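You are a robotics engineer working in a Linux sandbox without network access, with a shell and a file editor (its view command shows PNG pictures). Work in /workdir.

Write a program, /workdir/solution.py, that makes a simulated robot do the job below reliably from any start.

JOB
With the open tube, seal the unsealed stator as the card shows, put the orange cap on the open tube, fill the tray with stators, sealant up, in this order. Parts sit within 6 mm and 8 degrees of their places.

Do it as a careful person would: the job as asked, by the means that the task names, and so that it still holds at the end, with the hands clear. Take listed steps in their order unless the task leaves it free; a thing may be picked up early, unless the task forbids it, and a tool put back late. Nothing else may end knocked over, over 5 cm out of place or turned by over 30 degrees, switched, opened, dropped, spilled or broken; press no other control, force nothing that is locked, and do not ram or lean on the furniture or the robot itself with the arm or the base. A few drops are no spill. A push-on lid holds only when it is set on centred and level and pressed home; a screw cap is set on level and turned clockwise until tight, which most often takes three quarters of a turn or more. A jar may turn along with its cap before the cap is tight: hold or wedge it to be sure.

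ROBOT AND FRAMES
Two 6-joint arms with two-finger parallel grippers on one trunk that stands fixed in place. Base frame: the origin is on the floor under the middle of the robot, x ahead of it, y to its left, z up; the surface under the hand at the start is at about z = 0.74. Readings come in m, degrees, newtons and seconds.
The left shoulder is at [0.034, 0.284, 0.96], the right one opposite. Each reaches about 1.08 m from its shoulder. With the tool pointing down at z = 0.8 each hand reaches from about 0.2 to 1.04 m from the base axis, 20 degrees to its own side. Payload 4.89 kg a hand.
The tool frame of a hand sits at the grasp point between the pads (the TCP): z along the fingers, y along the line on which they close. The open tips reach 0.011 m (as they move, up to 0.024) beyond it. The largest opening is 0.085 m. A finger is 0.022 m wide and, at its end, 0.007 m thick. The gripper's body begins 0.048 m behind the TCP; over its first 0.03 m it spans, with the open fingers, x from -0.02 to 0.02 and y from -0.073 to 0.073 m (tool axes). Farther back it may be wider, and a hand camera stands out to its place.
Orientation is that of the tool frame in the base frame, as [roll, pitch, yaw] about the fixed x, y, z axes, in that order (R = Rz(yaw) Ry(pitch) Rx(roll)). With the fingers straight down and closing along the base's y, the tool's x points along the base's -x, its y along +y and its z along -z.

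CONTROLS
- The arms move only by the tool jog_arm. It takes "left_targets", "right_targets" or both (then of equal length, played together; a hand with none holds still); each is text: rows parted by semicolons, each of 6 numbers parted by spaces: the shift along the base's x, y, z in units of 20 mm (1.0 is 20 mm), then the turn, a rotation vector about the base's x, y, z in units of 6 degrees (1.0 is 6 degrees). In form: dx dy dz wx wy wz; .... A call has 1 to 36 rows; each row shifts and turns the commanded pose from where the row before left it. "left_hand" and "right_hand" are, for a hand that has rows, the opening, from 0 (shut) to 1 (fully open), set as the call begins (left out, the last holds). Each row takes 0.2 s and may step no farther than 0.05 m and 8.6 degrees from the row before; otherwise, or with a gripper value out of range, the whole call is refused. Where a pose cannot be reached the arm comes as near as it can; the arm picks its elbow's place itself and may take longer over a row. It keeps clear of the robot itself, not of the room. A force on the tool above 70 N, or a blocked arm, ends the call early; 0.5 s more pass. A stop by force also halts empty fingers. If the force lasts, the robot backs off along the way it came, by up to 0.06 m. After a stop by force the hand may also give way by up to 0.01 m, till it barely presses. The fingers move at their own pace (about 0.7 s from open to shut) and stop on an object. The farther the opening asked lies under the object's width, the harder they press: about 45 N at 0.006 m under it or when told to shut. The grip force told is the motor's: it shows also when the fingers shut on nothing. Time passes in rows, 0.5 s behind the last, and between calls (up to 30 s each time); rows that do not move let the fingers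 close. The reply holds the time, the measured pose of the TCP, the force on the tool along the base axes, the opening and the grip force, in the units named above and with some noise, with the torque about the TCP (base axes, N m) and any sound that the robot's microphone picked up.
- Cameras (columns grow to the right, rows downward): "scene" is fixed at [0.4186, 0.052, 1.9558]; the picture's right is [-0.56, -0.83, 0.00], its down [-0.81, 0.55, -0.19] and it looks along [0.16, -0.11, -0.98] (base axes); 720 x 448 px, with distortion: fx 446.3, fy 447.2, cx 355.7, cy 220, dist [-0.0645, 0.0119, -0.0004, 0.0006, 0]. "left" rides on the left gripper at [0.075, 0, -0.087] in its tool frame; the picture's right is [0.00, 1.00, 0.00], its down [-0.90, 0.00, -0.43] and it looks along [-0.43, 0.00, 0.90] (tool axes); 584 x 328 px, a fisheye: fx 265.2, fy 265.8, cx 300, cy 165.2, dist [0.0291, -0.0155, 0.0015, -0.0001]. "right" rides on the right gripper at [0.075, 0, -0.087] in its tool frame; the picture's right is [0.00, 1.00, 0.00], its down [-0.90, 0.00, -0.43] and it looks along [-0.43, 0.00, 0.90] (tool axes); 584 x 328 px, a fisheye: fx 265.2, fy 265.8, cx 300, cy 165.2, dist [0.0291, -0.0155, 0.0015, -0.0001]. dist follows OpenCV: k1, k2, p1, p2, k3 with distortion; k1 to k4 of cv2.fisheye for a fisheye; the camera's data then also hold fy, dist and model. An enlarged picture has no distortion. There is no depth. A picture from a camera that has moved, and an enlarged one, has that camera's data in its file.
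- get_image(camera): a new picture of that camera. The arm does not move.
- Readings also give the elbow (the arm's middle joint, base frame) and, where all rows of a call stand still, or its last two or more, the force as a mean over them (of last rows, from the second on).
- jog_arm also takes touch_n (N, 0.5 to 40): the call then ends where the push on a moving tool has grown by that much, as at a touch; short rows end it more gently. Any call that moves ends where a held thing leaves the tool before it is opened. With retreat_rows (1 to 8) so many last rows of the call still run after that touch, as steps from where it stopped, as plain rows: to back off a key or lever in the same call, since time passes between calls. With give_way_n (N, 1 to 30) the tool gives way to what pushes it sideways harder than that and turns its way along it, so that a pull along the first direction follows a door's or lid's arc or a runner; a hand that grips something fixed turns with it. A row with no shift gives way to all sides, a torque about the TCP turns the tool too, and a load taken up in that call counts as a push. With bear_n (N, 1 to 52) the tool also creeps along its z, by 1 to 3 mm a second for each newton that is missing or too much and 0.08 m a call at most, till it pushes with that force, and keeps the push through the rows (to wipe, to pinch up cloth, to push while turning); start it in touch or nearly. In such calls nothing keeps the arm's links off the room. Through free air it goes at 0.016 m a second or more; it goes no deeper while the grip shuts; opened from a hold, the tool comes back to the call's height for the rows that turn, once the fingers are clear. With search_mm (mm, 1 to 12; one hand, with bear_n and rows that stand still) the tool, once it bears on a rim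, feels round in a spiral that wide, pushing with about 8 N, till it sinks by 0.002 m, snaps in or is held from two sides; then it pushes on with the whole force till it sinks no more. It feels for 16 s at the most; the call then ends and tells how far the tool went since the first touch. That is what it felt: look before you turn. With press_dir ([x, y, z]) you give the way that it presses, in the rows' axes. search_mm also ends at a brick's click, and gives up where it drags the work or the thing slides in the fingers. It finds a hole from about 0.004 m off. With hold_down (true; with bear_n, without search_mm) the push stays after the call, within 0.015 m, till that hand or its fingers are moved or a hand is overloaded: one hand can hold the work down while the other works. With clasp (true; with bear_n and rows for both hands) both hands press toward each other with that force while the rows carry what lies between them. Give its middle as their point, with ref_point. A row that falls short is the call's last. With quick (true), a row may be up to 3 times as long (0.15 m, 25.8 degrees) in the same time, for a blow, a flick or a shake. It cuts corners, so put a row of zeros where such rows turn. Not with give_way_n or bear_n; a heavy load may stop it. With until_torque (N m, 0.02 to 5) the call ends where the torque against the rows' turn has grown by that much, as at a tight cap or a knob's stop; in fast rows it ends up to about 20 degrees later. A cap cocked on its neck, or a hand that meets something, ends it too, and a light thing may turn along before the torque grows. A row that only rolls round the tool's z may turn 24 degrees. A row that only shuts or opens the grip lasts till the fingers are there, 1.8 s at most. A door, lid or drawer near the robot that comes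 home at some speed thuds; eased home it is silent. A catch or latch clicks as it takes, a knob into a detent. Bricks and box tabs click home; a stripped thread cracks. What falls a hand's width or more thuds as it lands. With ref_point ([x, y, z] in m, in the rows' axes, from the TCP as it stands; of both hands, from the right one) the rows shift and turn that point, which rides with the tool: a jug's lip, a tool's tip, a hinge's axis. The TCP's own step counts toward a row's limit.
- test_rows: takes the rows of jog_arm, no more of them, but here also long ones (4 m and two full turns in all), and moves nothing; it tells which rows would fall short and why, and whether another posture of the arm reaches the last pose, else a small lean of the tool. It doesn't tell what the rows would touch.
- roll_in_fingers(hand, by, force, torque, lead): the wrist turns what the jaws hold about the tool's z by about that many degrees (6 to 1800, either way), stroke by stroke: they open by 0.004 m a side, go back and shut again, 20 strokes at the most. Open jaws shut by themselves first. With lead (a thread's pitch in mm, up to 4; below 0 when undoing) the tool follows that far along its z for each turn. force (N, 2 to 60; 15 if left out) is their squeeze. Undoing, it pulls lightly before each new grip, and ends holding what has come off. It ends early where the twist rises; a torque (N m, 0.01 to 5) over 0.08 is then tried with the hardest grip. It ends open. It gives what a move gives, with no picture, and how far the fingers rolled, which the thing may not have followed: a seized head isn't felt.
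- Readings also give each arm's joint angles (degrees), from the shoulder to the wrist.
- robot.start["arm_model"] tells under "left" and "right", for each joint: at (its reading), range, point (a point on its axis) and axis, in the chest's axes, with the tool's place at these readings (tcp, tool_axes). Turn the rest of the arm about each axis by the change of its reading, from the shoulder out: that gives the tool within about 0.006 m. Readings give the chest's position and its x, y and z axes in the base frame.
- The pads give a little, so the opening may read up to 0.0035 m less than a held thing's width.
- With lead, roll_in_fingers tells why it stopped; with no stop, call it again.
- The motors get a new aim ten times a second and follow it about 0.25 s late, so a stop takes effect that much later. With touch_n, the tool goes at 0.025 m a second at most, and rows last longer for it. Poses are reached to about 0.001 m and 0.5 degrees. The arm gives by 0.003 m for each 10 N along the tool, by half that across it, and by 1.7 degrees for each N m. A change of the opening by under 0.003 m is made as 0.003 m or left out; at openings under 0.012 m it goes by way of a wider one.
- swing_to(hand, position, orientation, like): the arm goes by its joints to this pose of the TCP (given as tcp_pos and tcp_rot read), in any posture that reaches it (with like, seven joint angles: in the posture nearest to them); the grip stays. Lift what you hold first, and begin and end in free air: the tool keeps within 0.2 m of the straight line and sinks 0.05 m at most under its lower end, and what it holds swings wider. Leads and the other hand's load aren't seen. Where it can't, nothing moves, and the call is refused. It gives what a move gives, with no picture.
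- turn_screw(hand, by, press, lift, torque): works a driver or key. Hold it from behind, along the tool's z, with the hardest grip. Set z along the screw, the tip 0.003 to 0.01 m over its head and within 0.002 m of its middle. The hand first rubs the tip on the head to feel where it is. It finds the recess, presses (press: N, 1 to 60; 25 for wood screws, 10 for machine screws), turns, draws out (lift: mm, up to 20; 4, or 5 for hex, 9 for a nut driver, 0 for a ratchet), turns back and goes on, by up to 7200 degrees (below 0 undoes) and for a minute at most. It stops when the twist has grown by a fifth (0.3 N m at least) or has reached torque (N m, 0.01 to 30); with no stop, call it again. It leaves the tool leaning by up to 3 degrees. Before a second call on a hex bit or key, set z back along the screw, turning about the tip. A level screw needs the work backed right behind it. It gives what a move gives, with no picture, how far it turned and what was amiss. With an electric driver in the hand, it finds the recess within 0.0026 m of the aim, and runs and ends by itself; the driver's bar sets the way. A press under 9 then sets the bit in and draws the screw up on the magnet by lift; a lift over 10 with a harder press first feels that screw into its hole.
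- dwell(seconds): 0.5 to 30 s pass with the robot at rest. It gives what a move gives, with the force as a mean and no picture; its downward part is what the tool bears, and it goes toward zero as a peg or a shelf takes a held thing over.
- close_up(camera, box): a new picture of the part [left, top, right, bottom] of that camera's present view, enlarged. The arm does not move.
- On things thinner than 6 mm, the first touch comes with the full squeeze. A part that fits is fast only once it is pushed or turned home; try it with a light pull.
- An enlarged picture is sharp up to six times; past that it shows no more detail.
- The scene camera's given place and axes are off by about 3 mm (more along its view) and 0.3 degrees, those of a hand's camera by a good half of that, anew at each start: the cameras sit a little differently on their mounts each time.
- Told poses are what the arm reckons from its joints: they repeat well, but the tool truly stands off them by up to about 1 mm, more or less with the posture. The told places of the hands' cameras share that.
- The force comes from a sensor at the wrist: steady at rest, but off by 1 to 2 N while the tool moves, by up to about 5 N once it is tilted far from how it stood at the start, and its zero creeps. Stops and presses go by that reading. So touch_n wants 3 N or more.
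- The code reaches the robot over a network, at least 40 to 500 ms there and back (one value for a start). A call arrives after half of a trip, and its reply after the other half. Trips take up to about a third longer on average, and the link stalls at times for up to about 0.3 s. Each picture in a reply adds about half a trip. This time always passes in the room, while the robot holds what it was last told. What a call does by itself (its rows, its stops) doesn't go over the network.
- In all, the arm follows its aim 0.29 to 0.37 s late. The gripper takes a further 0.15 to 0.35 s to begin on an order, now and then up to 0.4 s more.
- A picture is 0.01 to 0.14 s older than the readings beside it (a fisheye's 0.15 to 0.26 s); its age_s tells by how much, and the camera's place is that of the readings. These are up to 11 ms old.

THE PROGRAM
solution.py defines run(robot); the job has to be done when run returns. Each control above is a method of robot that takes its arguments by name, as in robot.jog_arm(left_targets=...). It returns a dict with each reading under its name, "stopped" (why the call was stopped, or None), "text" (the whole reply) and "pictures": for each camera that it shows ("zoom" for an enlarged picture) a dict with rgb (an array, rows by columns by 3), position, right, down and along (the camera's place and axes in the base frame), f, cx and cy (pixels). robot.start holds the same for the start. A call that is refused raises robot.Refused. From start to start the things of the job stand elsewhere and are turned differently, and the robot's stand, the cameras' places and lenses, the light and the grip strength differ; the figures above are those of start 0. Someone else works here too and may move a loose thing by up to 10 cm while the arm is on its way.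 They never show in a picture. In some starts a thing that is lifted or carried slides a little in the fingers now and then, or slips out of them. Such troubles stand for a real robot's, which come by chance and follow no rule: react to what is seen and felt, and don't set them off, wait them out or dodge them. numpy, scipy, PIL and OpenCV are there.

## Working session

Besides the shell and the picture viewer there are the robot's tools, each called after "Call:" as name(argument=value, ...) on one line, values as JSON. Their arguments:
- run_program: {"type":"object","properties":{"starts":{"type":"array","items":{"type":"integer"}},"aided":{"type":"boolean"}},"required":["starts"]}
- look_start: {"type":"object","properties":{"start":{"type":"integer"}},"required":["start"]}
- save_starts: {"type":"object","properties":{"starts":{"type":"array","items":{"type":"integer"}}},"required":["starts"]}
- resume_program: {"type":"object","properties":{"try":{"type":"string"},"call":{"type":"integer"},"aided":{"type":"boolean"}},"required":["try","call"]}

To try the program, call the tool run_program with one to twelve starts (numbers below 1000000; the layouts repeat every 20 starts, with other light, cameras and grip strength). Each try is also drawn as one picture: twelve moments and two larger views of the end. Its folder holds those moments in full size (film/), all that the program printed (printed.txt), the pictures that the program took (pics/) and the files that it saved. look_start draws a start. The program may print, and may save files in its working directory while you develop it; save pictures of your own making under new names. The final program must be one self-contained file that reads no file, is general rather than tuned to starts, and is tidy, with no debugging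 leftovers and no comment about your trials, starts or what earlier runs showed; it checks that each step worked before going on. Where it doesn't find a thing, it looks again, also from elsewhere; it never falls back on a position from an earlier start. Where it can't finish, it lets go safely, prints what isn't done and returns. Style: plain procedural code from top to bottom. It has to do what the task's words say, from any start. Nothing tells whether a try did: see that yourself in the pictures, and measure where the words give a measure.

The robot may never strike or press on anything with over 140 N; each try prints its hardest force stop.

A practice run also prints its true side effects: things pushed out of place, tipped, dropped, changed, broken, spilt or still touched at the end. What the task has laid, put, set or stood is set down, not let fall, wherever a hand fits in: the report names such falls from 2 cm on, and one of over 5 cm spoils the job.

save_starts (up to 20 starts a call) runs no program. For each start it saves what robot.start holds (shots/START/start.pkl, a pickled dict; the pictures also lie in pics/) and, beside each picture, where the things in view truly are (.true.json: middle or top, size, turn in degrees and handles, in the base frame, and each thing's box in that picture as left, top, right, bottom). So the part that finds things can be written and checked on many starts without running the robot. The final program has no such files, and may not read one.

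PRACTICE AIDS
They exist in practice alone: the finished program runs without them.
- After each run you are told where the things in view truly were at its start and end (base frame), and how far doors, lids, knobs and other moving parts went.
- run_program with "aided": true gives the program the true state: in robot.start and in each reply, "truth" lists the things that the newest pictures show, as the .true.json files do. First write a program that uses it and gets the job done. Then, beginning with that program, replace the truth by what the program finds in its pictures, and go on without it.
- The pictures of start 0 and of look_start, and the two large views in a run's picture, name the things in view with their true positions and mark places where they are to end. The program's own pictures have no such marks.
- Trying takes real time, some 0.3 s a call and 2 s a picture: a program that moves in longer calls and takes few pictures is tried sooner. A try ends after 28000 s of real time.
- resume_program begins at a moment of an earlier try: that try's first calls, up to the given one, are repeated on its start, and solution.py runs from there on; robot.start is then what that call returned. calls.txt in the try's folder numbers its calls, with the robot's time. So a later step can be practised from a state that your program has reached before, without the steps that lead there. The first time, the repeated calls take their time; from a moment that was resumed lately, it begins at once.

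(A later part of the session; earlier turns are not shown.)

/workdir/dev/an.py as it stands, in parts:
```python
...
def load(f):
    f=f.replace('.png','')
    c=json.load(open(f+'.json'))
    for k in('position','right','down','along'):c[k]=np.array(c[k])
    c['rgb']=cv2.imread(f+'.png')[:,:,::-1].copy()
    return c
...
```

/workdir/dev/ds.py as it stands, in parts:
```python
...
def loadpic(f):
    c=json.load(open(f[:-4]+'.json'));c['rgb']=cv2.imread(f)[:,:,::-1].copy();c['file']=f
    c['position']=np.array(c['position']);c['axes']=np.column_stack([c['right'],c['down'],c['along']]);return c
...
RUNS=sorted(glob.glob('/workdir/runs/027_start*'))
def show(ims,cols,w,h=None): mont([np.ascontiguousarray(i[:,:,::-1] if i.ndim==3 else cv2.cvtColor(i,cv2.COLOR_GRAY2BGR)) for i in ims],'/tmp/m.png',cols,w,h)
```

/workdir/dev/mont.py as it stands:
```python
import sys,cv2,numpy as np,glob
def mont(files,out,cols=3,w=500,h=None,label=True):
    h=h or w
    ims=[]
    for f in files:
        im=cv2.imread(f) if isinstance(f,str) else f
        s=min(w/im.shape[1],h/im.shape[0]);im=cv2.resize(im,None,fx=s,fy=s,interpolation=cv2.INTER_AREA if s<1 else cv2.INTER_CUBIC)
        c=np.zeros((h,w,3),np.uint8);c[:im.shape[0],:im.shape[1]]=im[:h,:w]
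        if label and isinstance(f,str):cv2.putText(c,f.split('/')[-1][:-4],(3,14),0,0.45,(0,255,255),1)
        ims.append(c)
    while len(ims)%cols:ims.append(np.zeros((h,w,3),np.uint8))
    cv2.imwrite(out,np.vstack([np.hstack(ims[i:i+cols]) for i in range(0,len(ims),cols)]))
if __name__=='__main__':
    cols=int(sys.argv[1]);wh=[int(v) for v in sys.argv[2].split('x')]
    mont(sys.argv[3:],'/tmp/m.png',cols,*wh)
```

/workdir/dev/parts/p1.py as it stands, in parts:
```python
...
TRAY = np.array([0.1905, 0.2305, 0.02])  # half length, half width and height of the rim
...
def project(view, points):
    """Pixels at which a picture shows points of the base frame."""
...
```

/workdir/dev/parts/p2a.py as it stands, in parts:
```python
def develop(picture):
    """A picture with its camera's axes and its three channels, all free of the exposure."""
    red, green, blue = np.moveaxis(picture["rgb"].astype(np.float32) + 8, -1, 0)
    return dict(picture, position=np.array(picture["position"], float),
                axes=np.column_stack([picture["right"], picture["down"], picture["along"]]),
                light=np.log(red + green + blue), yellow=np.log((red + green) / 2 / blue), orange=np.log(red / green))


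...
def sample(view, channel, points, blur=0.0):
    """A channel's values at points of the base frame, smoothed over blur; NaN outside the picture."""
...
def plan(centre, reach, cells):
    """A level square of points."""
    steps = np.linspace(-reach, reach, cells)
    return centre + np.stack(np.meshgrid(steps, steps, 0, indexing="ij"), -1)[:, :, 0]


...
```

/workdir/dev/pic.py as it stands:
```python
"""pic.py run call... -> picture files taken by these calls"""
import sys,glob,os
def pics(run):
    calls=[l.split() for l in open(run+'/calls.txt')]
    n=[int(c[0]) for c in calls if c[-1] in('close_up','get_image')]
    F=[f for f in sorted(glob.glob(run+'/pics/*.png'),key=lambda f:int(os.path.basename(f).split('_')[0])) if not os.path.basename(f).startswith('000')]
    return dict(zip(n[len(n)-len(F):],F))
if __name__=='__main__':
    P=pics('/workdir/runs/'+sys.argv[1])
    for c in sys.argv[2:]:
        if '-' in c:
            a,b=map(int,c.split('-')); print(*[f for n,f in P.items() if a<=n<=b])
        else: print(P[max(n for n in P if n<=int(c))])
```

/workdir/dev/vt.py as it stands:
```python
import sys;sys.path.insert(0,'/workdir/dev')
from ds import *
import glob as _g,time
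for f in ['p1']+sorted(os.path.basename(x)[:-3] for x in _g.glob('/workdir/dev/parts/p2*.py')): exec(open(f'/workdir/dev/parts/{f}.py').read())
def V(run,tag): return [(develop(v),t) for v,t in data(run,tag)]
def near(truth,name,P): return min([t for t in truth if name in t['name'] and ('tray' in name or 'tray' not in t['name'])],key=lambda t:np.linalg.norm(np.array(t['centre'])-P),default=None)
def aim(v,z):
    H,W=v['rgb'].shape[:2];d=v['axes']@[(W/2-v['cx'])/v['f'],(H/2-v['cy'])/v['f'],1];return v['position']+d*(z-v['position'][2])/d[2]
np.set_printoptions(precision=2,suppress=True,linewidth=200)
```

View /tmp/m.png

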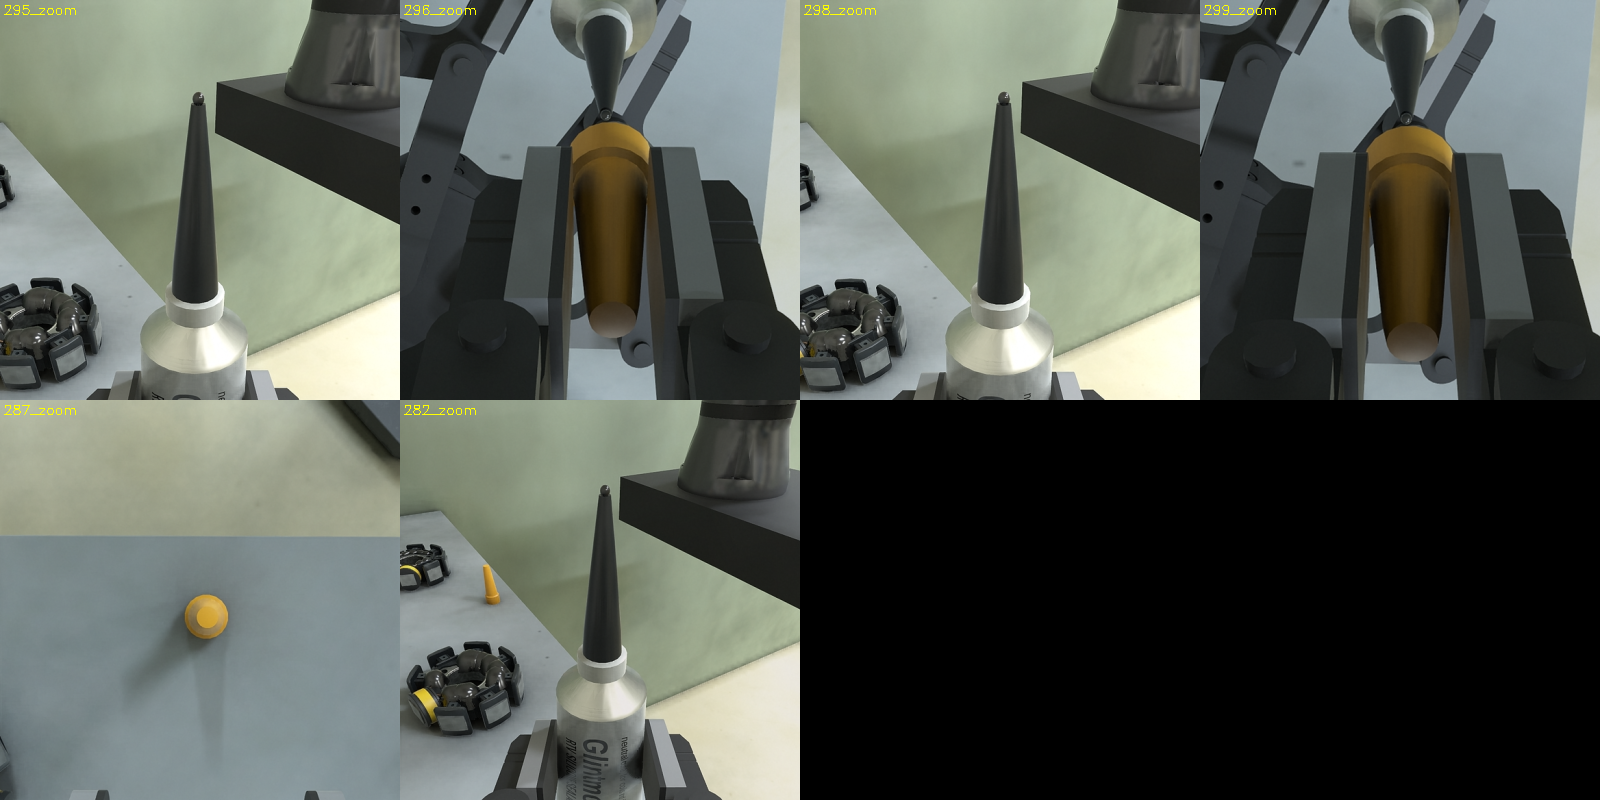

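```bash
cd /workdir; awk '/> fill_tray/{f=1} f' runs/030_start2/log.txt | cut -c1-150 | sed -n 1,75p; awk '/> fill_tray/{f=1} f' runs/030_start2/log.txt | grep -c .; awk '/> fill_tray/{f=1} f' runs/030_start2/log.txt | grep "fit tray_model" | cut -c1-130
```

```text
 499.6 #298 > fill_tray ()
 499.6 #298  > fill_with (left)
 499.6 #298   > next_stator (left,())
 499.6 #298    > see_tray (left)
 503.4 #299     move l [0.6862 0.071  1.0693] [ -0. -12.] err [ 0.5 -0.8 -0.3] F[ 0.   0.  -0.8] w0.0847 g0.1
 503.4 #300     fit tray_model ([ 0.7106 -0.035   0.74   -0.2719  0.      0.    ],0.4134)
 503.4 #300    < see_tray view
 503.4 #300   < next_stator ([0.7419 0.264  0.74  ],([ 0.454  -0.3083  0.74  ],[0.4938 0.2626 0.74  ],[0.6011 0.3072 0.74  ],[0.601  0.3072 0.74  ],[ 
 503.4 #300   > inspect (left,[0.7419 0.264  0.74  ],([ 0.454  -0.3083  0.74  ],[0.4938 0.2626 0.74  ],[0.6011 0.3072 0.74  ],[0.601  0.3072 0.74  ],[
 503.4 #300    < plan_grasp (-15,0,0)
 506.9 #301    move l [0.7419 0.264  0.871 ] [-15.   0.] err [ 0.4 -0.4  0.3] F[ 0.2  0.  -0.1] w0.0847 g0.0
 506.9 #302    fit stator_model ([   0.7431    0.266     0.74   -110.8615    0.        0.    ],0.6084)
 506.9 #302   < inspect ([   0.7431    0.266     0.74   -110.8615    0.        0.    ],view)
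 506.9 #302   < pocket_of None
 506.9 #302   < plan_grasp (-15,0,0)
 506.9 #302   > take_stator (left,[   0.7431    0.266     0.74   -110.8615    0.        0.    ],-15,0)
 509.1 #303    move l [0.7431 0.266  0.798 ] [-15.   0.] err [-0.5  0.2  0.3] F[ 0.5 -0.3 -0.4] w0.0847 g0.1
 511.4 #304    move l [0.7431 0.266  0.77  ] [-15.  -0.] err [ 0.4  0.6 -0.4] F[0.8 0.1 0.5] w0.0847 g0.0
 512.8 #305    grip l 0.0720 w0.0795 g33.1
 514.4 #306    move l [0.7435 0.2666 0.817 ] [-15.  -0.] err [ 0.2 -0.5 -0.2] F[ 0.5 -0.1 -3. ] w0.0795 g33.3
 514.4 #306   < take_stator True
 514.4 #306   > seat_stator (left,([0.    0.    0.009],[ 0.1021 -0.9948 -0.    ]),11,0)
 516.5 #307    move l [0.8314 0.1294 0.817 ] [-0.  1.] err [-0.4 -0.1  0. ] F[ 0.9  0.4 -2. ] w0.0795 g33.2
 516.5 #308    fit stator_model ([  0.8318   0.1289   0.7863 -96.4109  -0.1596  -0.7309],0.5775)
 518.3 #309    move l [0.8305 0.1298 0.8117] [-0.  0.] err [-0.   0.9 -0.2] F[ 0.2 -0.3 -2.3] w0.0795 g33.3
 520.7 #310    move l [0.8305 0.1298 0.7835] [-0.  0.] err [ 0.1 -0.4 -0.2] F[ 0.4 -0.3 -2.5] w0.0795 g33.3
 522.0 #311    grip l 0.0830 w0.0832 g0.1
 523.8 #312    move l [0.8306 0.1294 0.87  ] [-0.  0.] err [0.1 0.1 0.4] F[ 1.   0.5 -0.6] w0.0829 g0.0
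 523.8 #313    fit stator_model ([  0.8309   0.1288   0.741  -95.8592   0.       0.    ],0.6055)
 523.8 #313    fit stator_model ([  0.8313   0.1291   0.7403 -95.9078   0.8696  -0.403 ],0.607)
 523.8 #313    < pocket_of 11
 523.8 #313   < seat_stator None
 523.8 #313   > next_stator (left,())
 523.8 #313    > see_tray (left)
 527.0 #314     move l [0.6858 0.065  1.0693] [ -0. -12.] err [-0.4  0.3 -0.6] F[ 0.8  0.3 -1.2] w0.0829 g0.0
 527.0 #315     fit tray_model ([ 0.7103 -0.0353  0.74    0.0219  0.      0.    ],0.4231)
 527.0 #315    < see_tray view
 527.0 #315   < next_stator ([0.6008 0.3068 0.74  ],([ 0.4544 -0.3082  0.74  ],[0.4935 0.2637 0.74  ],[ 0.6053 -0.3749  0.74  ],[0.6726 0.4656 0.74  ]
 527.0 #315   > inspect (left,[0.6008 0.3068 0.74  ],([ 0.4544 -0.3082  0.74  ],[0.4935 0.2637 0.74  ],[ 0.6053 -0.3749  0.74  ],[0.6726 0.4656 0.74  
 527.0 #315    < plan_grasp (-15,0,0)
 530.8 #316    move l [0.6008 0.3068 0.871 ] [-15.  -0.] err [ 0.4 -0.3  0.3] F[ 0.3 -0.2 -0.4] w0.0829 g0.2
 530.8 #317    fit stator_model ([   0.6019    0.3096    0.74   -100.7972    0.        0.    ],0.6064)
 530.8 #317   < inspect ([   0.6019    0.3096    0.74   -100.7972    0.        0.    ],view)
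 530.8 #317   < pocket_of None
 530.8 #317   < plan_grasp (-15,0,0)
 530.8 #317   > take_stator (left,[   0.6019    0.3096    0.74   -100.7972    0.        0.    ],-15,0)
 533.0 #318    move l [0.6019 0.3096 0.798 ] [-15.  -0.] err [ 0.3 -0.5 -0.3] F[-0.1  0.1 -0.4] w0.0829 g0.1
 535.4 #319    move l [0.6019 0.3096 0.77  ] [-15.  -0.] err [0.3 0.3 0.3] F[0.2 0.4 0.4] w0.0829 g0.2
 536.8 #320    grip l 0.0720 w0.0795 g33.2
 538.3 #321    move l [0.6022 0.31   0.817 ] [-15.  -0.] err [-0.5  0.1 -0.5] F[-0.2 -0.9 -2.6] w0.0795 g32.9
 538.3 #321   < take_stator True
 538.3 #321   > seat_stator (left,([0.    0.    0.009],[-0.0733 -0.9973  0.    ]),7,0)
 541.7 #322    move l [0.7102 0.1297 0.817 ] [-90.   0.] err [ 0.2 -0.5 -0.6] F[-0.1  0.3 -2.2] w0.0795 g33.2
 541.7 #323    fit stator_model ([   0.7102    0.129     0.7857 -174.9696    0.0208    0.0777],0.5627)
 543.5 #324    move l [0.7104 0.13   0.8117] [-90.   0.] err [ 0.4  1.1 -0. ] F[ 0.5  0.1 -2.5] w0.0795 g33.1
 546.2 #325    move l [0.7104 0.13   0.7765] [-90.  -0.] err [ 0.   0.2 -0.2] F[ 0.1 -0.2 -2.4] w0.0795 g33.2
 548.0 #326    grip l 0.0830 w0.0829 g0.0
 549.8 #327    move l [0.7104 0.1302 0.87  ] [-90.   0.] err [-0.4 -0.5  0.7] F[ 0.1  0.2 -0.4] w0.0829 g0.1
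 549.8 #328    fit stator_model ([   0.71      0.1296    0.741  -175.6306    0.        0.    ],0.6206)
 549.8 #328    fit stator_model ([   0.7104    0.1294    0.7405 -175.5964    0.0343   -1.3492],0.6222)
 549.8 #328    < pocket_of 7
 549.8 #328   < seat_stator None
 549.8 #328   > next_stator (left,())
 549.8 #328    > see_tray (left)
 554.4 #329     move l [0.6856 0.0647 1.0693] [  0. -12.] err [ 0.3  0.6 -0.2] F[ 0.4  0.1 -1.7] w0.0829 g0.0
 554.4 #330     fit tray_model ([ 0.7108 -0.0351  0.74   -0.1383  0.      0.    ],0.4242)
 554.4 #330    < see_tray view
 554.4 #330   < next_stator ([0.4939 0.2623 0.74  ],([ 0.4501 -0.3092  0.74  ],[ 0.6064 -0.3746  0.74  ],[0.6728 0.465  0.74  ],[ 0.8188 -0.3705  0.74
 554.4 #330   > inspect (left,[0.4939 0.2623 0.74  ],([ 0.4501 -0.3092  0.74  ],[ 0.6064 -0.3746  0.74  ],[0.6728 0.465  0.74  ],[ 0.8188 -0.3705  0.7
 554.4 #330    < plan_grasp (-15,0,0)
 558.1 #331    move l [0.4939 0.2623 0.871 ] [-15.  -0.] err [ 0.8 -0.  -0.1] F[ 0.9 -0.4 -0.7] w0.0829 g0.0
 558.1 #332    fit stator_model ([0.4905 0.2636 0.74   4.9889 0.     0.    ],0.6113)
 558.1 #332   < inspect ([0.4905 0.2636 0.74   4.9889 0.     0.    ],view)
 558.1 #332   < pocket_of None
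 558.1 #332   < plan_grasp (-15,0,0)
560
 503.4 #300     fit tray_model ([ 0.7106 -0.035   0.74   -0.2719  0.      0.    ],0.4134)
 527.0 #315     fit tray_model ([ 0.7103 -0.0353  0.74    0.0219  0.      0.    ],0.4231)
 554.4 #330     fit tray_model ([ 0.7108 -0.0351  0.74   -0.1383  0.      0.    ],0.4242)
 578.8 #345     fit tray_model ([ 0.7111 -0.0348  0.74   -0.019   0.      0.    ],0.4279)
 605.0 #360     fit tray_model ([ 0.7102 -0.0366  0.74   -0.4185  0.      0.    ],0.4235)
 617.5 #368     fit tray_model ([ 0.7105 -0.036   0.74   -0.3203  0.      0.    ],0.4313)
 645.0 #385     fit tray_model ([ 0.7102 -0.0362  0.74   -0.3852  0.      0.    ],0.427)
 676.2 #404     fit tray_model ([ 0.7113 -0.0372  0.74    0.2468  0.      0.    ],0.4283)
 692.9 #413     fit tray_model ([ 0.7116 -0.0319  0.74    0.2338  0.      0.    ],0.4222)
 718.0 #428     fit tray_model ([ 0.7119 -0.0318  0.74    0.1843  0.      0.    ],0.4419)
 745.5 #443     fit tray_model ([ 0.7115 -0.0316  0.74    0.4685  0.      0.    ],0.4217)
 762.4 #452     fit tray_model ([ 0.7115 -0.0317  0.74    0.0723  0.      0.    ],0.4347)
 776.8 #459     fit tray_model ([ 0.7118 -0.0325  0.74   -0.1491  0.      0.    ],0.4253)
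 791.1 #466     fit tray_model ([ 0.7122 -0.0314  0.74    0.0003  0.      0.    ],0.4189)
 819.1 #481     fit tray_model ([ 0.7122 -0.0317  0.74    0.0393  0.      0.    ],0.4253)
 835.8 #491     fit tray_model ([ 0.7115 -0.0316  0.74    0.3897  0.      0.    ],0.4307)
 862.1 #508     fit tray_model ([ 0.7114 -0.0322  0.74   -0.0427  0.      0.    ],0.4309)
 890.5 #525     fit tray_model ([ 0.7122 -0.032   0.74    0.0801  0.      0.    ],0.4241)
 907.5 #534     fit tray_model ([ 0.7112 -0.0375  0.74    0.2829  0.      0.    ],0.4257)
 924.6 #543     fit tray_model ([ 0.712  -0.0318  0.74    0.1192  0.      0.    ],0.4249)
 943.6 #553     fit tray_model ([ 0.7117 -0.0321  0.74    0.2484  0.      0.    ],0.431)
 960.9 #562     fit tray_model ([ 0.711  -0.0373  0.74    0.1673  0.      0.    ],0.4417)
 977.9 #571     fit tray_model ([ 0.7123 -0.0317  0.74    0.1173  0.      0.    ],0.4123)
 995.4 #581     fit tray_model ([ 0.7111 -0.0316  0.74    0.5839  0.      0.    ],0.4256)
```

```bash
cd /workdir; ls runs/030_start2 shots/2; python3 - <<'E'
import json,glob
for f in glob.glob('/workdir/shots/2/pics/*scene*.true.json'):
    for t in json.load(open(f)):
        if 'tray' in t['name']: print(t)
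E
awk '/> fill_tray/{f=1} f' runs/030_start2/log.txt | grep -E "FAIL|NOTE|< take_stator|< inspect|pocket_of [0-9]|> fill_with" | cut -c1-140
```

```text
runs/030_start2:
calls.txt
film
film.png
log.txt
pics
printed.txt
solution.py

shots/2:
pics
start.pkl
 499.6 #298  > fill_with (left)
 506.9 #302   < inspect ([   0.7431    0.266     0.74   -110.8615    0.        0.    ],view)
 514.4 #306   < take_stator True
 523.8 #313    < pocket_of 11
 530.8 #317   < inspect ([   0.6019    0.3096    0.74   -100.7972    0.        0.    ],view)
 538.3 #321   < take_stator True
 549.8 #328    < pocket_of 7
 558.1 #332   < inspect ([0.4905 0.2636 0.74   4.9889 0.     0.    ],view)
 566.2 #336   < take_stator True
 575.8 #343    < pocket_of 3
 583.1 #347   < inspect ([  0.6714   0.4695   0.74   -29.8376   0.       0.    ],view)
 590.6 #351   < take_stator True
 601.8 #358    < pocket_of 10
 614.4 #366   < inspect ([  0.8311   0.0197   0.74   -30.1687   0.       0.    ],view)
 614.4 #366   < pocket_of 10
 614.4 #366   < pocket_of 10
 623.6 #372   < inspect ([  0.4558   0.4307   0.74   130.4099   0.       0.    ],view)
 631.0 #376   < take_stator True
 638.9 #380    NOTE ['stopped in row 9 (left hand): the force on the tool changed by as much as was asked; the commanded pose now li']
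 638.9 #380    move l [0.7111 0.0195 0.7765] [-0. -0.] err [0.5 0.2 1.5] F[ 0.6  0.6 -2.3] w0.0795 g29.4 FAIL
 642.0 #383    < pocket_of 6
 653.4 #391   < inspect ([ 0.9294  0.3788  0.74   22.4374  0.      0.    ],view)
 661.5 #395   < take_stator True
 673.2 #402    < pocket_of 2
 681.8 #407    move l [0.7912 0.3128 1.0595] [  0. -25.] err [-5.  -0.3 -0.7] F[ 0.6  0.7 -1.2] w0.0835 g0.1 FAIL
 690.0 #411  > fill_with (right)
 696.5 #415   < inspect ([ 0.6069 -0.3696  0.74   25.8263  0.      0.    ],view)
 704.6 #419   < take_stator True
 714.7 #426    < pocket_of 8
 721.8 #430   < inspect ([   0.8158   -0.3648    0.74   -165.3559    0.        0.    ],view)
 729.5 #434   < take_stator True
 741.1 #441    < pocket_of 4
 749.8 #445   < inspect ([ 0.4856 -0.4389  0.74   22.8135  0.      0.    ],view)
 753.9 #447    NOTE ['stopped in row 7 (right hand): the force on the tool changed by as much as was asked; the commanded pose now l']
 753.9 #447    move r [ 0.4856 -0.4389  0.77  ] [ 0. -0.] err [ 0.8 -0.7  7.2] F[-0.2  0.5  2.5] w0.0832 g1.0 FAIL
 755.5 #448   < take_stator False
 767.0 #454   < inspect ([  0.6243  -0.5479   0.74   -73.2791   0.       0.    ],view)
 771.1 #455    NOTE ['the right forearm leant on something, up to 64 N', 'stopped in row 11 (right hand): the arm was blocked (forearm on so
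 771.1 #455    move r [ 0.6277 -0.5351  0.7955] [-16.   3.] err [-9.  28.1 42.9] F[ 0.   0.4 -0.1] w0.0853 g0.0 FAIL
 771.1 #455   < take_stator False
 781.2 #461   < inspect ([  0.6243  -0.5479   0.74   -72.8334   0.       0.    ],view)
 785.4 #462    NOTE ['the right forearm leant on something, up to 53 N', 'stopped in row 11 (right hand): the arm was blocked (forearm on so
 785.4 #462    move r [ 0.6277 -0.5351  0.7955] [-18.   3.] err [-9.7 27.2 47.9] F[ 0.   0.1 -0.2] w0.0853 g0.1 FAIL
 785.4 #462   < take_stator False
 795.8 #468   < inspect ([  0.6244  -0.5479   0.74   286.8234   0.       0.    ],view)
 803.5 #472   < take_stator True
 814.5 #479    < pocket_of 9
 831.6 #489   < inspect (None,view)
 842.1 #495   < inspect ([  0.4497  -0.3086   0.74   -85.4679   0.       0.    ],view)
 849.5 #499   < take_stator True
 859.1 #506    < pocket_of 0
 868.6 #512   < inspect ([ 0.4496 -0.4921  0.74   20.2835  0.      0.    ],view)
 876.0 #516   < take_stator True
 887.5 #523    < pocket_of 5
 903.7 #532  > fill_with (left)
 913.4 #537    move l [0.7912 0.3125 1.0595] [ -0. -25.] err [-5.   0.2 -0.2] F[ 0.4  0.7 -0.8] w0.0835 g0.1 FAIL
 921.6 #541  > fill_with (right)
 939.3 #551   < inspect (None,view)
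 957.1 #560  > fill_with (left)
 966.7 #565    move l [0.7912 0.3127 1.0595] [  0. -25.] err [-6.2  0.3 -1.3] F[-0.2  0.8 -1.7] w0.0835 g0.0 FAIL
 974.9 #569  > fill_with (right)
 991.3 #579   < inspect (None,view)Traceback (most recent call last):
  File "<stdin>", line 4, in <module>
TypeError: string indices must be integers, not 'str'
```

```bash
cd /workdir; grep -E " #(45[2-6]|46[0-3]|46[6-9]|47[0-2]) " runs/030_start2/log.txt | cut -c1-330; grep spot_wall runs/030_start2/log.txt; cat dev/kin.py; python3 - <<'E'
import json,glob
for f in glob.glob('/workdir/shots/2/pics/*scene*.true.json'):
    d=json.load(open(f)); print(d.keys())
    for t in d['things'] if 'things' in d else list(d.values())[0]:
        if 'tray' in t['name']: print(t)
E
```

```text
 762.4 #452     fit tray_model ([ 0.7115 -0.0317  0.74    0.0723  0.      0.    ],0.4347)
 762.4 #452    < see_tray view
 762.4 #452   < next_stator ([ 0.6233 -0.5475  0.74  ],())
 762.4 #452   > inspect (right,[ 0.6233 -0.5475  0.74  ],(),9)
 762.4 #452    < plan_grasp (-75,18,18)
 767.0 #453    move r [ 0.6145 -0.5147  0.8656] [-75.  18.] err [-0.  -0.5  0.4] F[-0.7  0.3  0.3] w0.0853 g0.1
 767.0 #454    fit stator_model ([  0.6243  -0.5479   0.74   -73.2791   0.       0.    ],0.6377)
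 767.0 #454   < inspect ([  0.6243  -0.5479   0.74   -73.2791   0.       0.    ],view)
 767.0 #454   < pocket_of None
 767.0 #454   < plan_grasp (75,-21,-21)
 767.0 #454   > take_stator (right,[  0.6243  -0.5479   0.74   -73.2791   0.       0.    ],75,-21)
 771.1 #455    NOTE ['the right forearm leant on something, up to 64 N', 'stopped in row 11 (right hand): the arm was blocked (forearm on something outside); the commanded pose is now ']
 771.1 #455    move r [ 0.6277 -0.5351  0.7955] [-16.   3.] err [-9.  28.1 42.9] F[ 0.   0.4 -0.1] w0.0853 g0.0 FAIL
 771.1 #455   < take_stator False
 772.1 #456   grip r 0.0850 w0.0853 g0.0
 772.1 #456   > next_stator (right,())
 772.1 #456    > see_tray (right)
 781.2 #460    move r [ 0.6139 -0.5148  0.8656] [-75.  18.] err [-0.2 -0.1 -0.7] F[-0.7  0.   0.3] w0.0853 g0.1
 781.2 #461    fit stator_model ([  0.6243  -0.5479   0.74   -72.8334   0.       0.    ],0.6353)
 781.2 #461   < inspect ([  0.6243  -0.5479   0.74   -72.8334   0.       0.    ],view)
 781.2 #461   < pocket_of None
 781.2 #461   < plan_grasp (75,-21,-21)
 781.2 #461   > take_stator (right,[  0.6243  -0.5479   0.74   -72.8334   0.       0.    ],75,-21)
 785.4 #462    NOTE ['the right forearm leant on something, up to 53 N', 'stopped in row 11 (right hand): the arm was blocked (forearm on something outside); the commanded pose is now ']
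 785.4 #462    move r [ 0.6277 -0.5351  0.7955] [-18.   3.] err [-9.7 27.2 47.9] F[ 0.   0.1 -0.2] w0.0853 g0.1 FAIL
 785.4 #462   < take_stator False
 786.3 #463   grip r 0.0850 w0.0853 g0.0
 786.3 #463   > next_stator (right,())
 786.3 #463    > see_tray (right)
 791.1 #466     fit tray_model ([ 0.7122 -0.0314  0.74    0.0003  0.      0.    ],0.4189)
 791.1 #466    < see_tray view
 791.1 #466   < next_stator ([ 0.6237 -0.5469  0.74  ],())
 791.1 #466   > inspect (right,[ 0.6237 -0.5469  0.74  ],(),9)
 791.1 #466    < plan_grasp (90,-18,-18)
 795.8 #467    move r [ 0.6237 -0.5129  0.8656] [ 90. -18.] err [0.8 0.4 0.1] F[-0.9  0.1  0.3] w0.0853 g0.0
 795.8 #468    fit stator_model ([  0.6244  -0.5479   0.74   286.8234   0.       0.    ],0.6575)
 795.8 #468   < inspect ([  0.6244  -0.5479   0.74   286.8234   0.       0.    ],view)
 795.8 #468   < pocket_of None
 795.8 #468   < plan_grasp (75,-21,-21)
 795.8 #468   > take_stator (right,[  0.6244  -0.5479   0.74   286.8234   0.       0.    ],75,-21)
 798.2 #469    move r [ 0.6279 -0.5351  0.7955] [ 75. -21.] err [-0.3  0.1 -0.4] F[-0.9 -0.2 -0.1] w0.0853 g0.1
 800.5 #470    move r [ 0.6253 -0.5448  0.7694] [ 75. -21.] err [-0.7  0.5  0.4] F[-1.1  0.   0.2] w0.0853 g0.1
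 801.9 #471    grip r 0.0720 w0.0789 g26.2
 803.5 #472    move r [ 0.6245 -0.5443  0.817 ] [ 75. -21.] err [ 0.5  0.  -0.3] F[-1.4 -0.1 -2.4] w0.0789 g26.5
 803.5 #472   < take_stator True
 803.5 #472   > seat_stator (right,([0.    0.    0.009],[ 0.7932 -0.5273  0.3045]),9,-21)
   0.0 #0 < spot_wall (-0.6433,0.1166)
import sys;sys.path.insert(0,'/workdir/dev')
from lib0 import *
from scipy.optimize import least_squares
M=pickle.load(open('/workdir/shots/1/start.pkl','rb'))['arm_model']
def fk(h,q):
    m=M[h];R=np.eye(3);t=np.zeros(3);pts=[]
    for a,p,ax,v in zip(m['at'],m['point'],m['axis'],q):
        p=np.array(p);pts.append(R@p+t+[0,0,.96])
        Q=Rot.from_rotvec(np.array(ax)*np.radians(v-a)).as_matrix()
        t=t+R@(p-Q@p);R=R@Q
    return R@np.array(m['tcp'])+t+[0,0,.96],R@np.array(m['tool_axes']).T,np.array(pts)
def ik(h,p,R,q0):
    def f(q):
        a,B,_=fk(h,q);return np.r_[(a-p)*5,Rot.from_matrix(B@R.T).as_rotvec(),(q[2])*1e-3]
    r=least_squares(f,q0,x_scale=50,method='lm')
    return r.x,np.abs(r.fun).max()
def path(h,poses,n=6):
    q=np.array(M[h]['at'],float);p0,R0,_=fk(h,q);out=[]
    for p,R in poses:
        w=Rot.from_matrix(R@R0.T).as_rotvec();qs=[];low=9
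        for s in np.linspace(0,1,n+1)[1:]:
            q,e=ik(h,p0+(p-p0)*s,Rot.from_rotvec(w*s).as_matrix()@R0,q);qs.append(q);low=min(low,fk(h,q)[2][4:,2].min())
        rg=np.array(M[h]['range']);mg=np.delete(np.minimum(np.array(qs)-rg[:,0],rg[:,1]-np.array(qs)).min(0),2)
        out.append((q.round(0),round(e,4),round(low,3),round(mg.min()),fk(h,q)[2]));p0,R0=p,R
    return out
def layout(k):
    T={}
    for c in('scene','left','right'):
        for t in json.load(open(f'/workdir/shots/{k}/pics/000_{c}.true.json'))['things']:T[(t['name'],tuple(t['centre']))]=t
    return list(T.values())
dict_keys(['time_s', 'things'])
{'name': 'batch stator tray', 'centre': [0.71, -0.03, 0.758], 'size': [0.381, 0.461, 0.036], 'yaw': 0.0, 'tilt': 0, 'foot_top_z': [0.74, 0.776], 'box': [294, 141, 449, 301]}
```

```bash
cd /workdir; for k in 0 1 2 3; do grep "fit tray_model" runs/030_start$k/log.txt | head -2 | cut -c1-130; tail -1 runs/030_start$k/log.txt; python3 - <<E
import json
for t in json.load(open('/workdir/shots/$k/pics/000_scene.true.json'))['things']:
    if 'tray' in t['name']: print(t['centre'],t['yaw'])
E
done; cat dev/ds.py; ls runs/027_start45 | head -5; ls runs/027_start45/*.pkl 2>/dev/null | head
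```

```text
   5.7 #3  fit tray_model ([ 0.7094 -0.129   0.74   -0.1023  0.      0.    ],0.4657)
 591.0 #337 mount {'left': array([-0.0005,  0.0015,  0.0019]), 'right': array([-0.0005, -0.0003,  0.0002])}
[0.71, -0.13, 0.758] 0.0
   5.4 #3  fit tray_model ([ 0.7625 -0.126   0.74   -0.2176  0.      0.    ],0.3667)
   8.2 #5  fit tray_model ([ 0.7624 -0.1255  0.74   -0.4128  0.      0.    ],0.4468)
 822.7 #468 mount {'left': array([-0.003 , -0.0006,  0.0019]), 'right': array([ 0.0005, -0.0019, -0.0007])}
[0.76, -0.13, 0.758] 0.0
   5.3 #3  fit tray_model ([ 0.711  -0.029   0.74   -0.0248  0.      0.    ],0.4036)
 503.4 #300     fit tray_model ([ 0.7106 -0.035   0.74   -0.2719  0.      0.    ],0.4134)
1011.6 #590 mount {'left': array([-0.001 , -0.0019, -0.0012]), 'right': array([ 0.0009, -0.0006, -0.0011])}
[0.71, -0.03, 0.758] 0.0
   5.2 #3  fit tray_model ([ 0.7619 -0.0803  0.74   -0.1463  0.      0.    ],0.3798)
   7.3 #5  fit tray_model ([ 0.7617 -0.0793  0.74   -0.1558  0.      0.    ],0.4407)
 522.0 #306 mount {'left': array([ 0.0006,  0.0007, -0.0017]), 'right': array([-0.0016,  0.0006,  0.0017])}
[0.76, -0.08, 0.758] 0.0
import sys;sys.path.insert(0,'/workdir/dev')
import glob,json,pickle,cv2,numpy as np,os
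from mont import mont
def loadpic(f):
    c=json.load(open(f[:-4]+'.json'));c['rgb']=cv2.imread(f)[:,:,::-1].copy();c['file']=f
    c['position']=np.array(c['position']);c['axes']=np.column_stack([c['right'],c['down'],c['along']]);return c
def data(run,tag):
    L=pickle.load(open(run+'/log.pkl','rb'));F=[f for f in sorted(glob.glob(run+'/pics/*.png')) if not os.path.basename(f).startswith('000')]
    assert len(F)==len(L),(len(F),len(L))
    return [(loadpic(f),l[1]) for f,l in zip(F,L) if l[0]==tag]
RUNS=sorted(glob.glob('/workdir/runs/027_start*'))
def show(ims,cols,w,h=None): mont([np.ascontiguousarray(i[:,:,::-1] if i.ndim==3 else cv2.cvtColor(i,cv2.COLOR_GRAY2BGR)) for i in ims],'/tmp/m.png',cols,w,h)
calls.txt
film
film.png
log.pkl
log.txt
runs/027_start45/log.pkl
```

View /workdir/runs/030_start2/film.png

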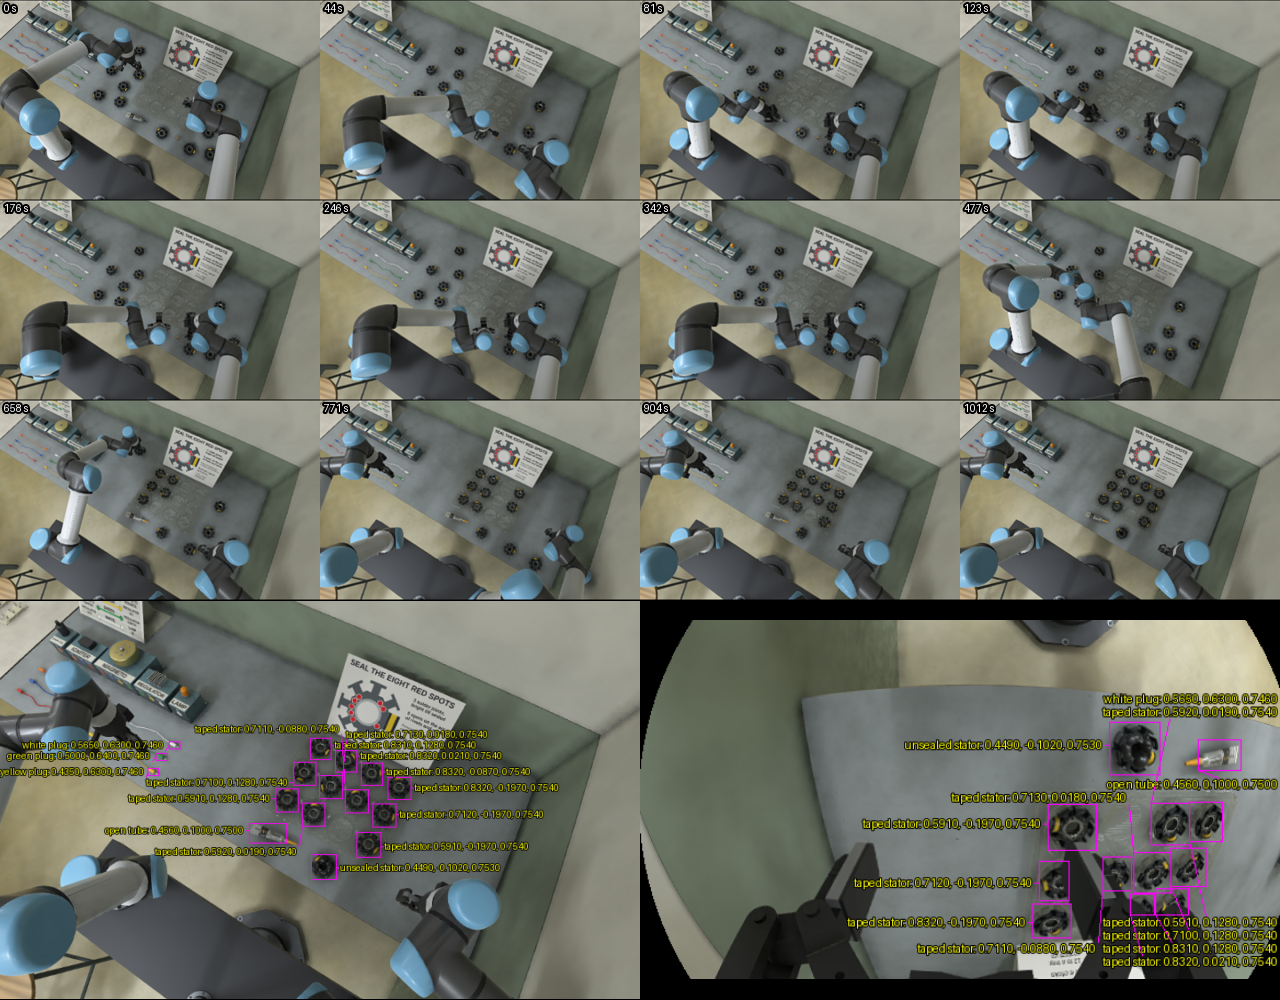

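```bash
cd /workdir; cat > /tmp/t1.py <<'E'
exec(open('/workdir/dev/vt.py').read())
from pic import pics
P=pics('/workdir/runs/030_start2')
ims=[]
for c in (300,413):
    v=develop(loadpic(P[c])); print(v['position'])
    g=plan(np.array([0.71,-0.03,0.76]),0.28,700)[::-1,::-1]
    u=project(v,g.reshape(-1,3)).reshape(700,700,2).astype('f4')
    im=cv2.remap(v['rgb'],u,None,cv2.INTER_CUBIC)
    y=np.nan_to_num(sample(v,'yellow',g));y=np.clip((y-np.median(y))*900+128,0,255).astype('u1')
    y=cv2.cvtColor(y,cv2.COLOR_GRAY2RGB)
    for i in (im,y):
        cv2.rectangle(i,(int(350-.2305/.0008),int(350-.1905/.0008)),(int(350+.2305/.0008),int(350+.1905/.0008)),(255,0,0),1)
    ims+=[im,y]
show(ims,2,700)
E
python3 /tmp/t1.py
```

```text
[0.63 0.07 1.17]
[ 0.63 -0.14  1.17]
```

View /tmp/m.png

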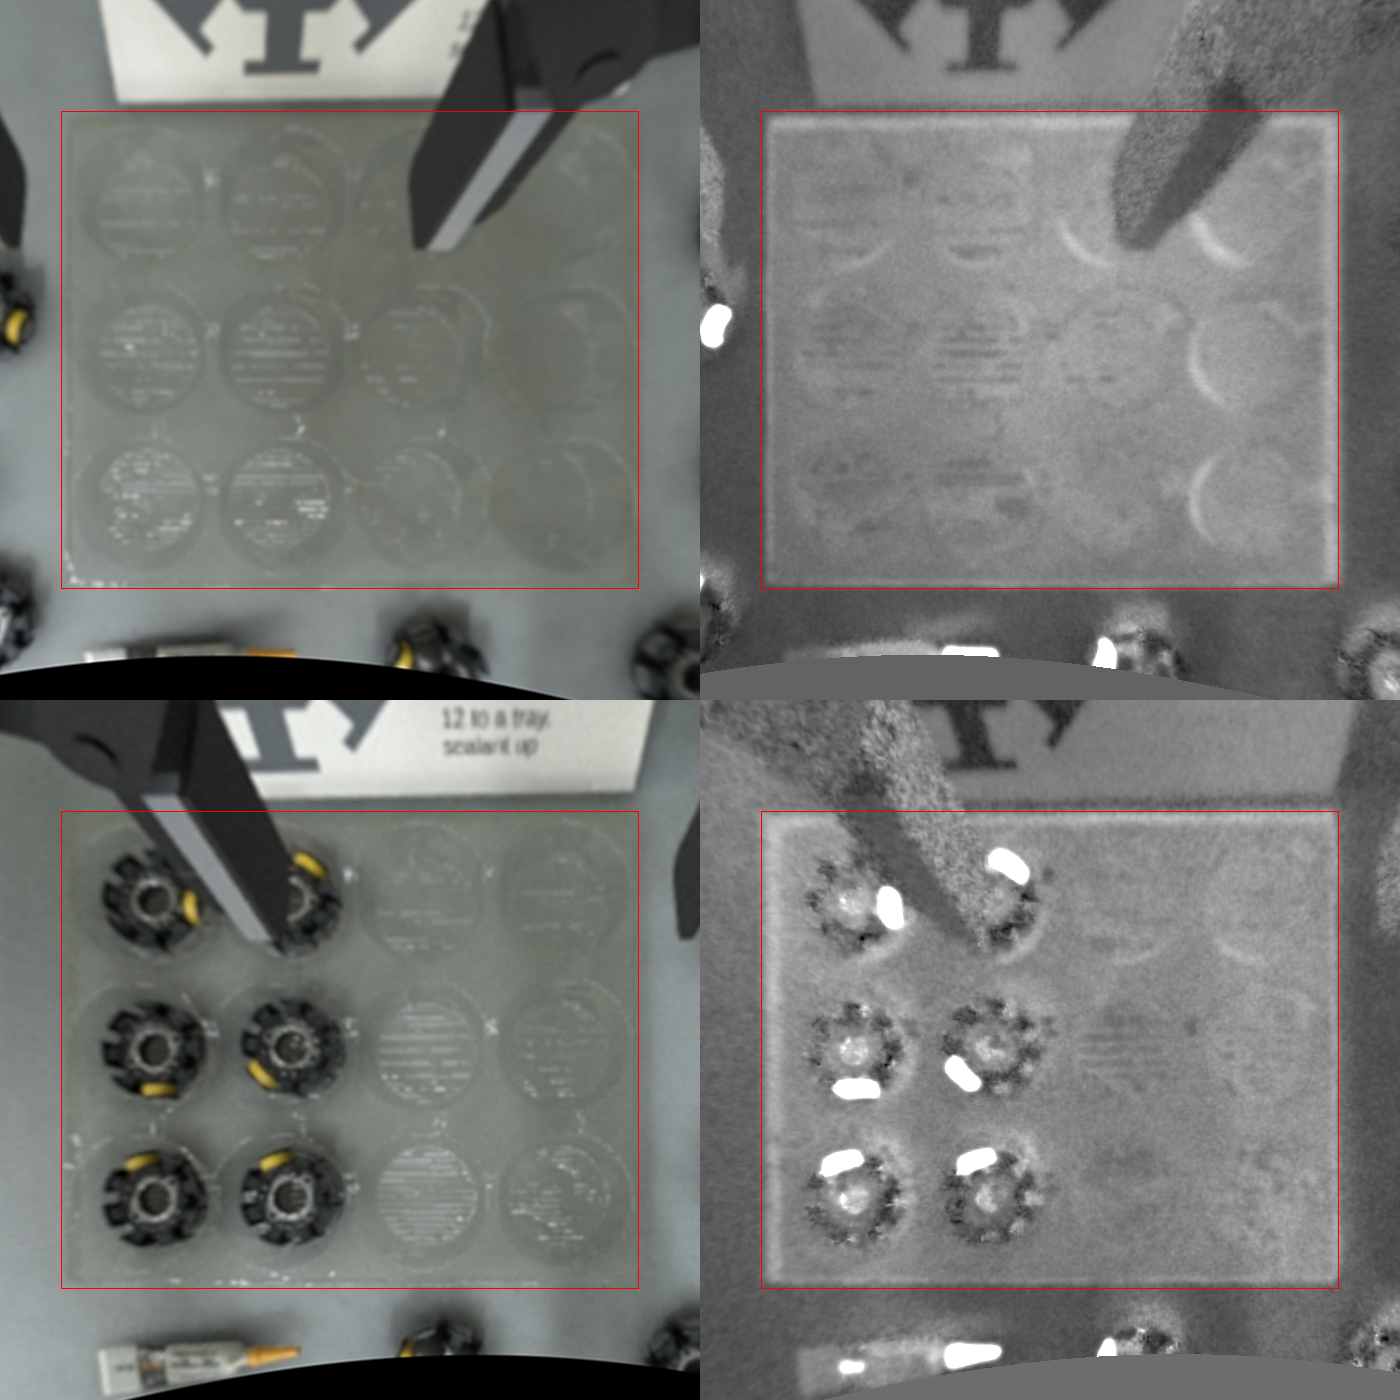

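```bash
cd /workdir; python3 - <<'E'
import pickle,collections,glob
for r in sorted(glob.glob('runs/02[78]_*')):
    L=pickle.load(open(r+'/log.pkl','rb')); print(r,dict(collections.Counter(l[0] for l in L)))
E
```

```text
runs/027_start23 {'survey': 4, 'tray': 1, 'trayz': 1, 'unsealed': 1, 'cap': 1, 'tubefull': 1, 'tube': 1, 'stator': 12, 'placed': 3, 'held': 6, 'end': 1}
runs/027_start24 {'survey': 4, 'tray': 1, 'trayz': 1, 'unsealed': 1, 'cap': 1, 'tubefull': 1, 'tube': 1, 'stator': 12, 'placed': 3, 'held': 6, 'end': 1}
runs/027_start27 {'survey': 4, 'tray': 1, 'trayz': 1, 'unsealed': 1, 'cap': 1, 'tubefull': 1, 'tube': 1, 'stator': 12, 'placed': 3, 'held': 7, 'end': 1}
runs/027_start28 {'survey': 4, 'tray': 1, 'trayz': 1, 'unsealed': 1, 'cap': 1, 'tubefull': 1, 'tube': 1, 'stator': 12, 'placed': 3, 'held': 6, 'end': 1}
runs/027_start37 {'survey': 4, 'tray': 1, 'trayz': 1, 'unsealed': 1, 'cap': 1, 'tubefull': 1, 'tube': 1, 'stator': 12, 'placed': 3, 'held': 7, 'end': 1}
runs/027_start38 {'survey': 4, 'tray': 1, 'trayz': 1, 'unsealed': 1, 'cap': 1, 'tubefull': 1, 'tube': 1, 'stator': 12, 'placed': 3, 'held': 6, 'end': 1}
runs/027_start45 {'survey': 4, 'tray': 1, 'trayz': 1, 'unsealed': 1, 'cap': 1, 'tubefull': 1, 'tube': 1, 'stator': 12, 'placed': 3, 'held': 7, 'end': 1}
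runs/027_start46 {'survey': 4, 'tray': 1, 'trayz': 1, 'unsealed': 1, 'cap': 1, 'tubefull': 1, 'tube': 1, 'stator': 12, 'placed': 3, 'held': 6, 'end': 1}
runs/028_start31 {'survey': 2, 'calleft': 5, 'drop': 10, 'drop2': 10, 'end': 2, 'calright': 5}
runs/028_start34 {'survey': 2, 'calleft': 5, 'drop': 10, 'drop2': 10, 'end': 2, 'calright': 5}
runs/028_start36 {'survey': 2, 'calleft': 5, 'drop': 10, 'drop2': 10, 'end': 2, 'calright': 5}
```

```bash
cd /workdir; cat > /tmp/t2.py <<'E'
exec(open('/workdir/dev/vt.py').read())
from pic import pics
from scipy.optimize import minimize
rows=[]
for r in RUNS:
    for tag in ('tray','survey'):
        for v,t in V(r,tag):
            tr=near(t,'tray',np.array([.7,0,.75]))
            if tr is None: continue
            c=np.array(tr['centre']);c[2]=0.74
            eye=v['position']-c
            # per edge: apparent offset of the outer yellow step on plane z=0.76
            for ax,sd in ((0,1),(0,-1),(1,1),(1,-1)):
                offs=np.linspace(-0.02,0.02,161);runs=np.linspace(-0.8,0.8,60)
                P=np.zeros((161,60,3));P[...,ax]=sd*(TRAY[ax]+offs[:,None]);P[...,1-ax]=runs*TRAY[1-ax];P[...,2]=0.02
                Y=sample(v,'yellow',P+c,0.0008)
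                if np.isnan(Y).mean()>0.3: continue
                st=np.nanmedian(Y[:-12]-Y[12:],1);i=np.nanargmax(st)
                if st[i]<0.04: continue
                rows.append((ax,sd,(TRAY[ax]-sd*eye[ax])/(eye[2]-0.02),offs[i+6]*1000,st[i]))
rows=np.array(rows)
for ax in (0,1):
  for lo,hi in ((-1,-.3),(-.3,-.1),(-.1,.1),(.1,.3),(.3,.5),(.5,.7),(.7,.9),(.9,1.2),(1.2,2)):
    m=(rows[:,0]==ax)&(rows[:,2]>lo)&(rows[:,2]<=hi)
    if m.any(): print(ax,lo,hi,m.sum(),'slope %.2f off %.1f sd %.1f step %.2f'%(rows[m,2].mean(),np.median(rows[m,3]),rows[m,3].std(),rows[m,4].mean()))
E
python3 /tmp/t2.py 2>&1 | grep -v Warn
```

```text
0 0.3 0.5 3 slope 0.42 off 0.0 sd 1.1 step 0.04
0 0.5 0.7 1 slope 0.55 off -1.0 sd 0.0 step 0.05
1 0.5 0.7 6 slope 0.60 off -0.6 sd 2.3 step 0.04
```

```bash
cd /workdir; sed -i 's/st=np.nanmedian(Y\[:-12\]-Y\[12:\],1)/st=np.nanmedian(Y[:-20]-Y[20:],1)/; s/offs\[i+6\]/offs[i+10]/; s/st\[i\]<0.04/st[i]<0.02/' /tmp/t2.py; python3 /tmp/t2.py 2>&1 | grep -v -i Warn
```

```text
0 -0.3 -0.1 3 slope -0.22 off 1.5 sd 1.5 step 0.03
0 -0.1 0.1 6 slope -0.01 off 0.8 sd 1.3 step 0.03
0 0.1 0.3 16 slope 0.23 off -2.1 sd 2.1 step 0.04
0 0.3 0.5 10 slope 0.42 off -1.0 sd 1.5 step 0.05
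0 0.5 0.7 13 slope 0.58 off 1.0 sd 2.6 step 0.04
0 0.7 0.9 9 slope 0.77 off 1.8 sd 2.1 step 0.05
1 -1 -0.3 6 slope -0.41 off 0.8 sd 1.0 step 0.03
1 -0.3 -0.1 11 slope -0.22 off 1.3 sd 2.4 step 0.03
1 -0.1 0.1 4 slope -0.04 off -1.0 sd 1.0 step 0.03
1 0.1 0.3 1 slope 0.10 off -4.8 sd 0.0 step 0.03
1 0.5 0.7 16 slope 0.60 off -0.4 sd 2.5 step 0.06
1 0.9 1.2 4 slope 1.15 off 9.0 sd 3.7 step 0.03
1 1.2 2 12 slope 1.37 off 13.6 sd 3.9 step 0.02
```

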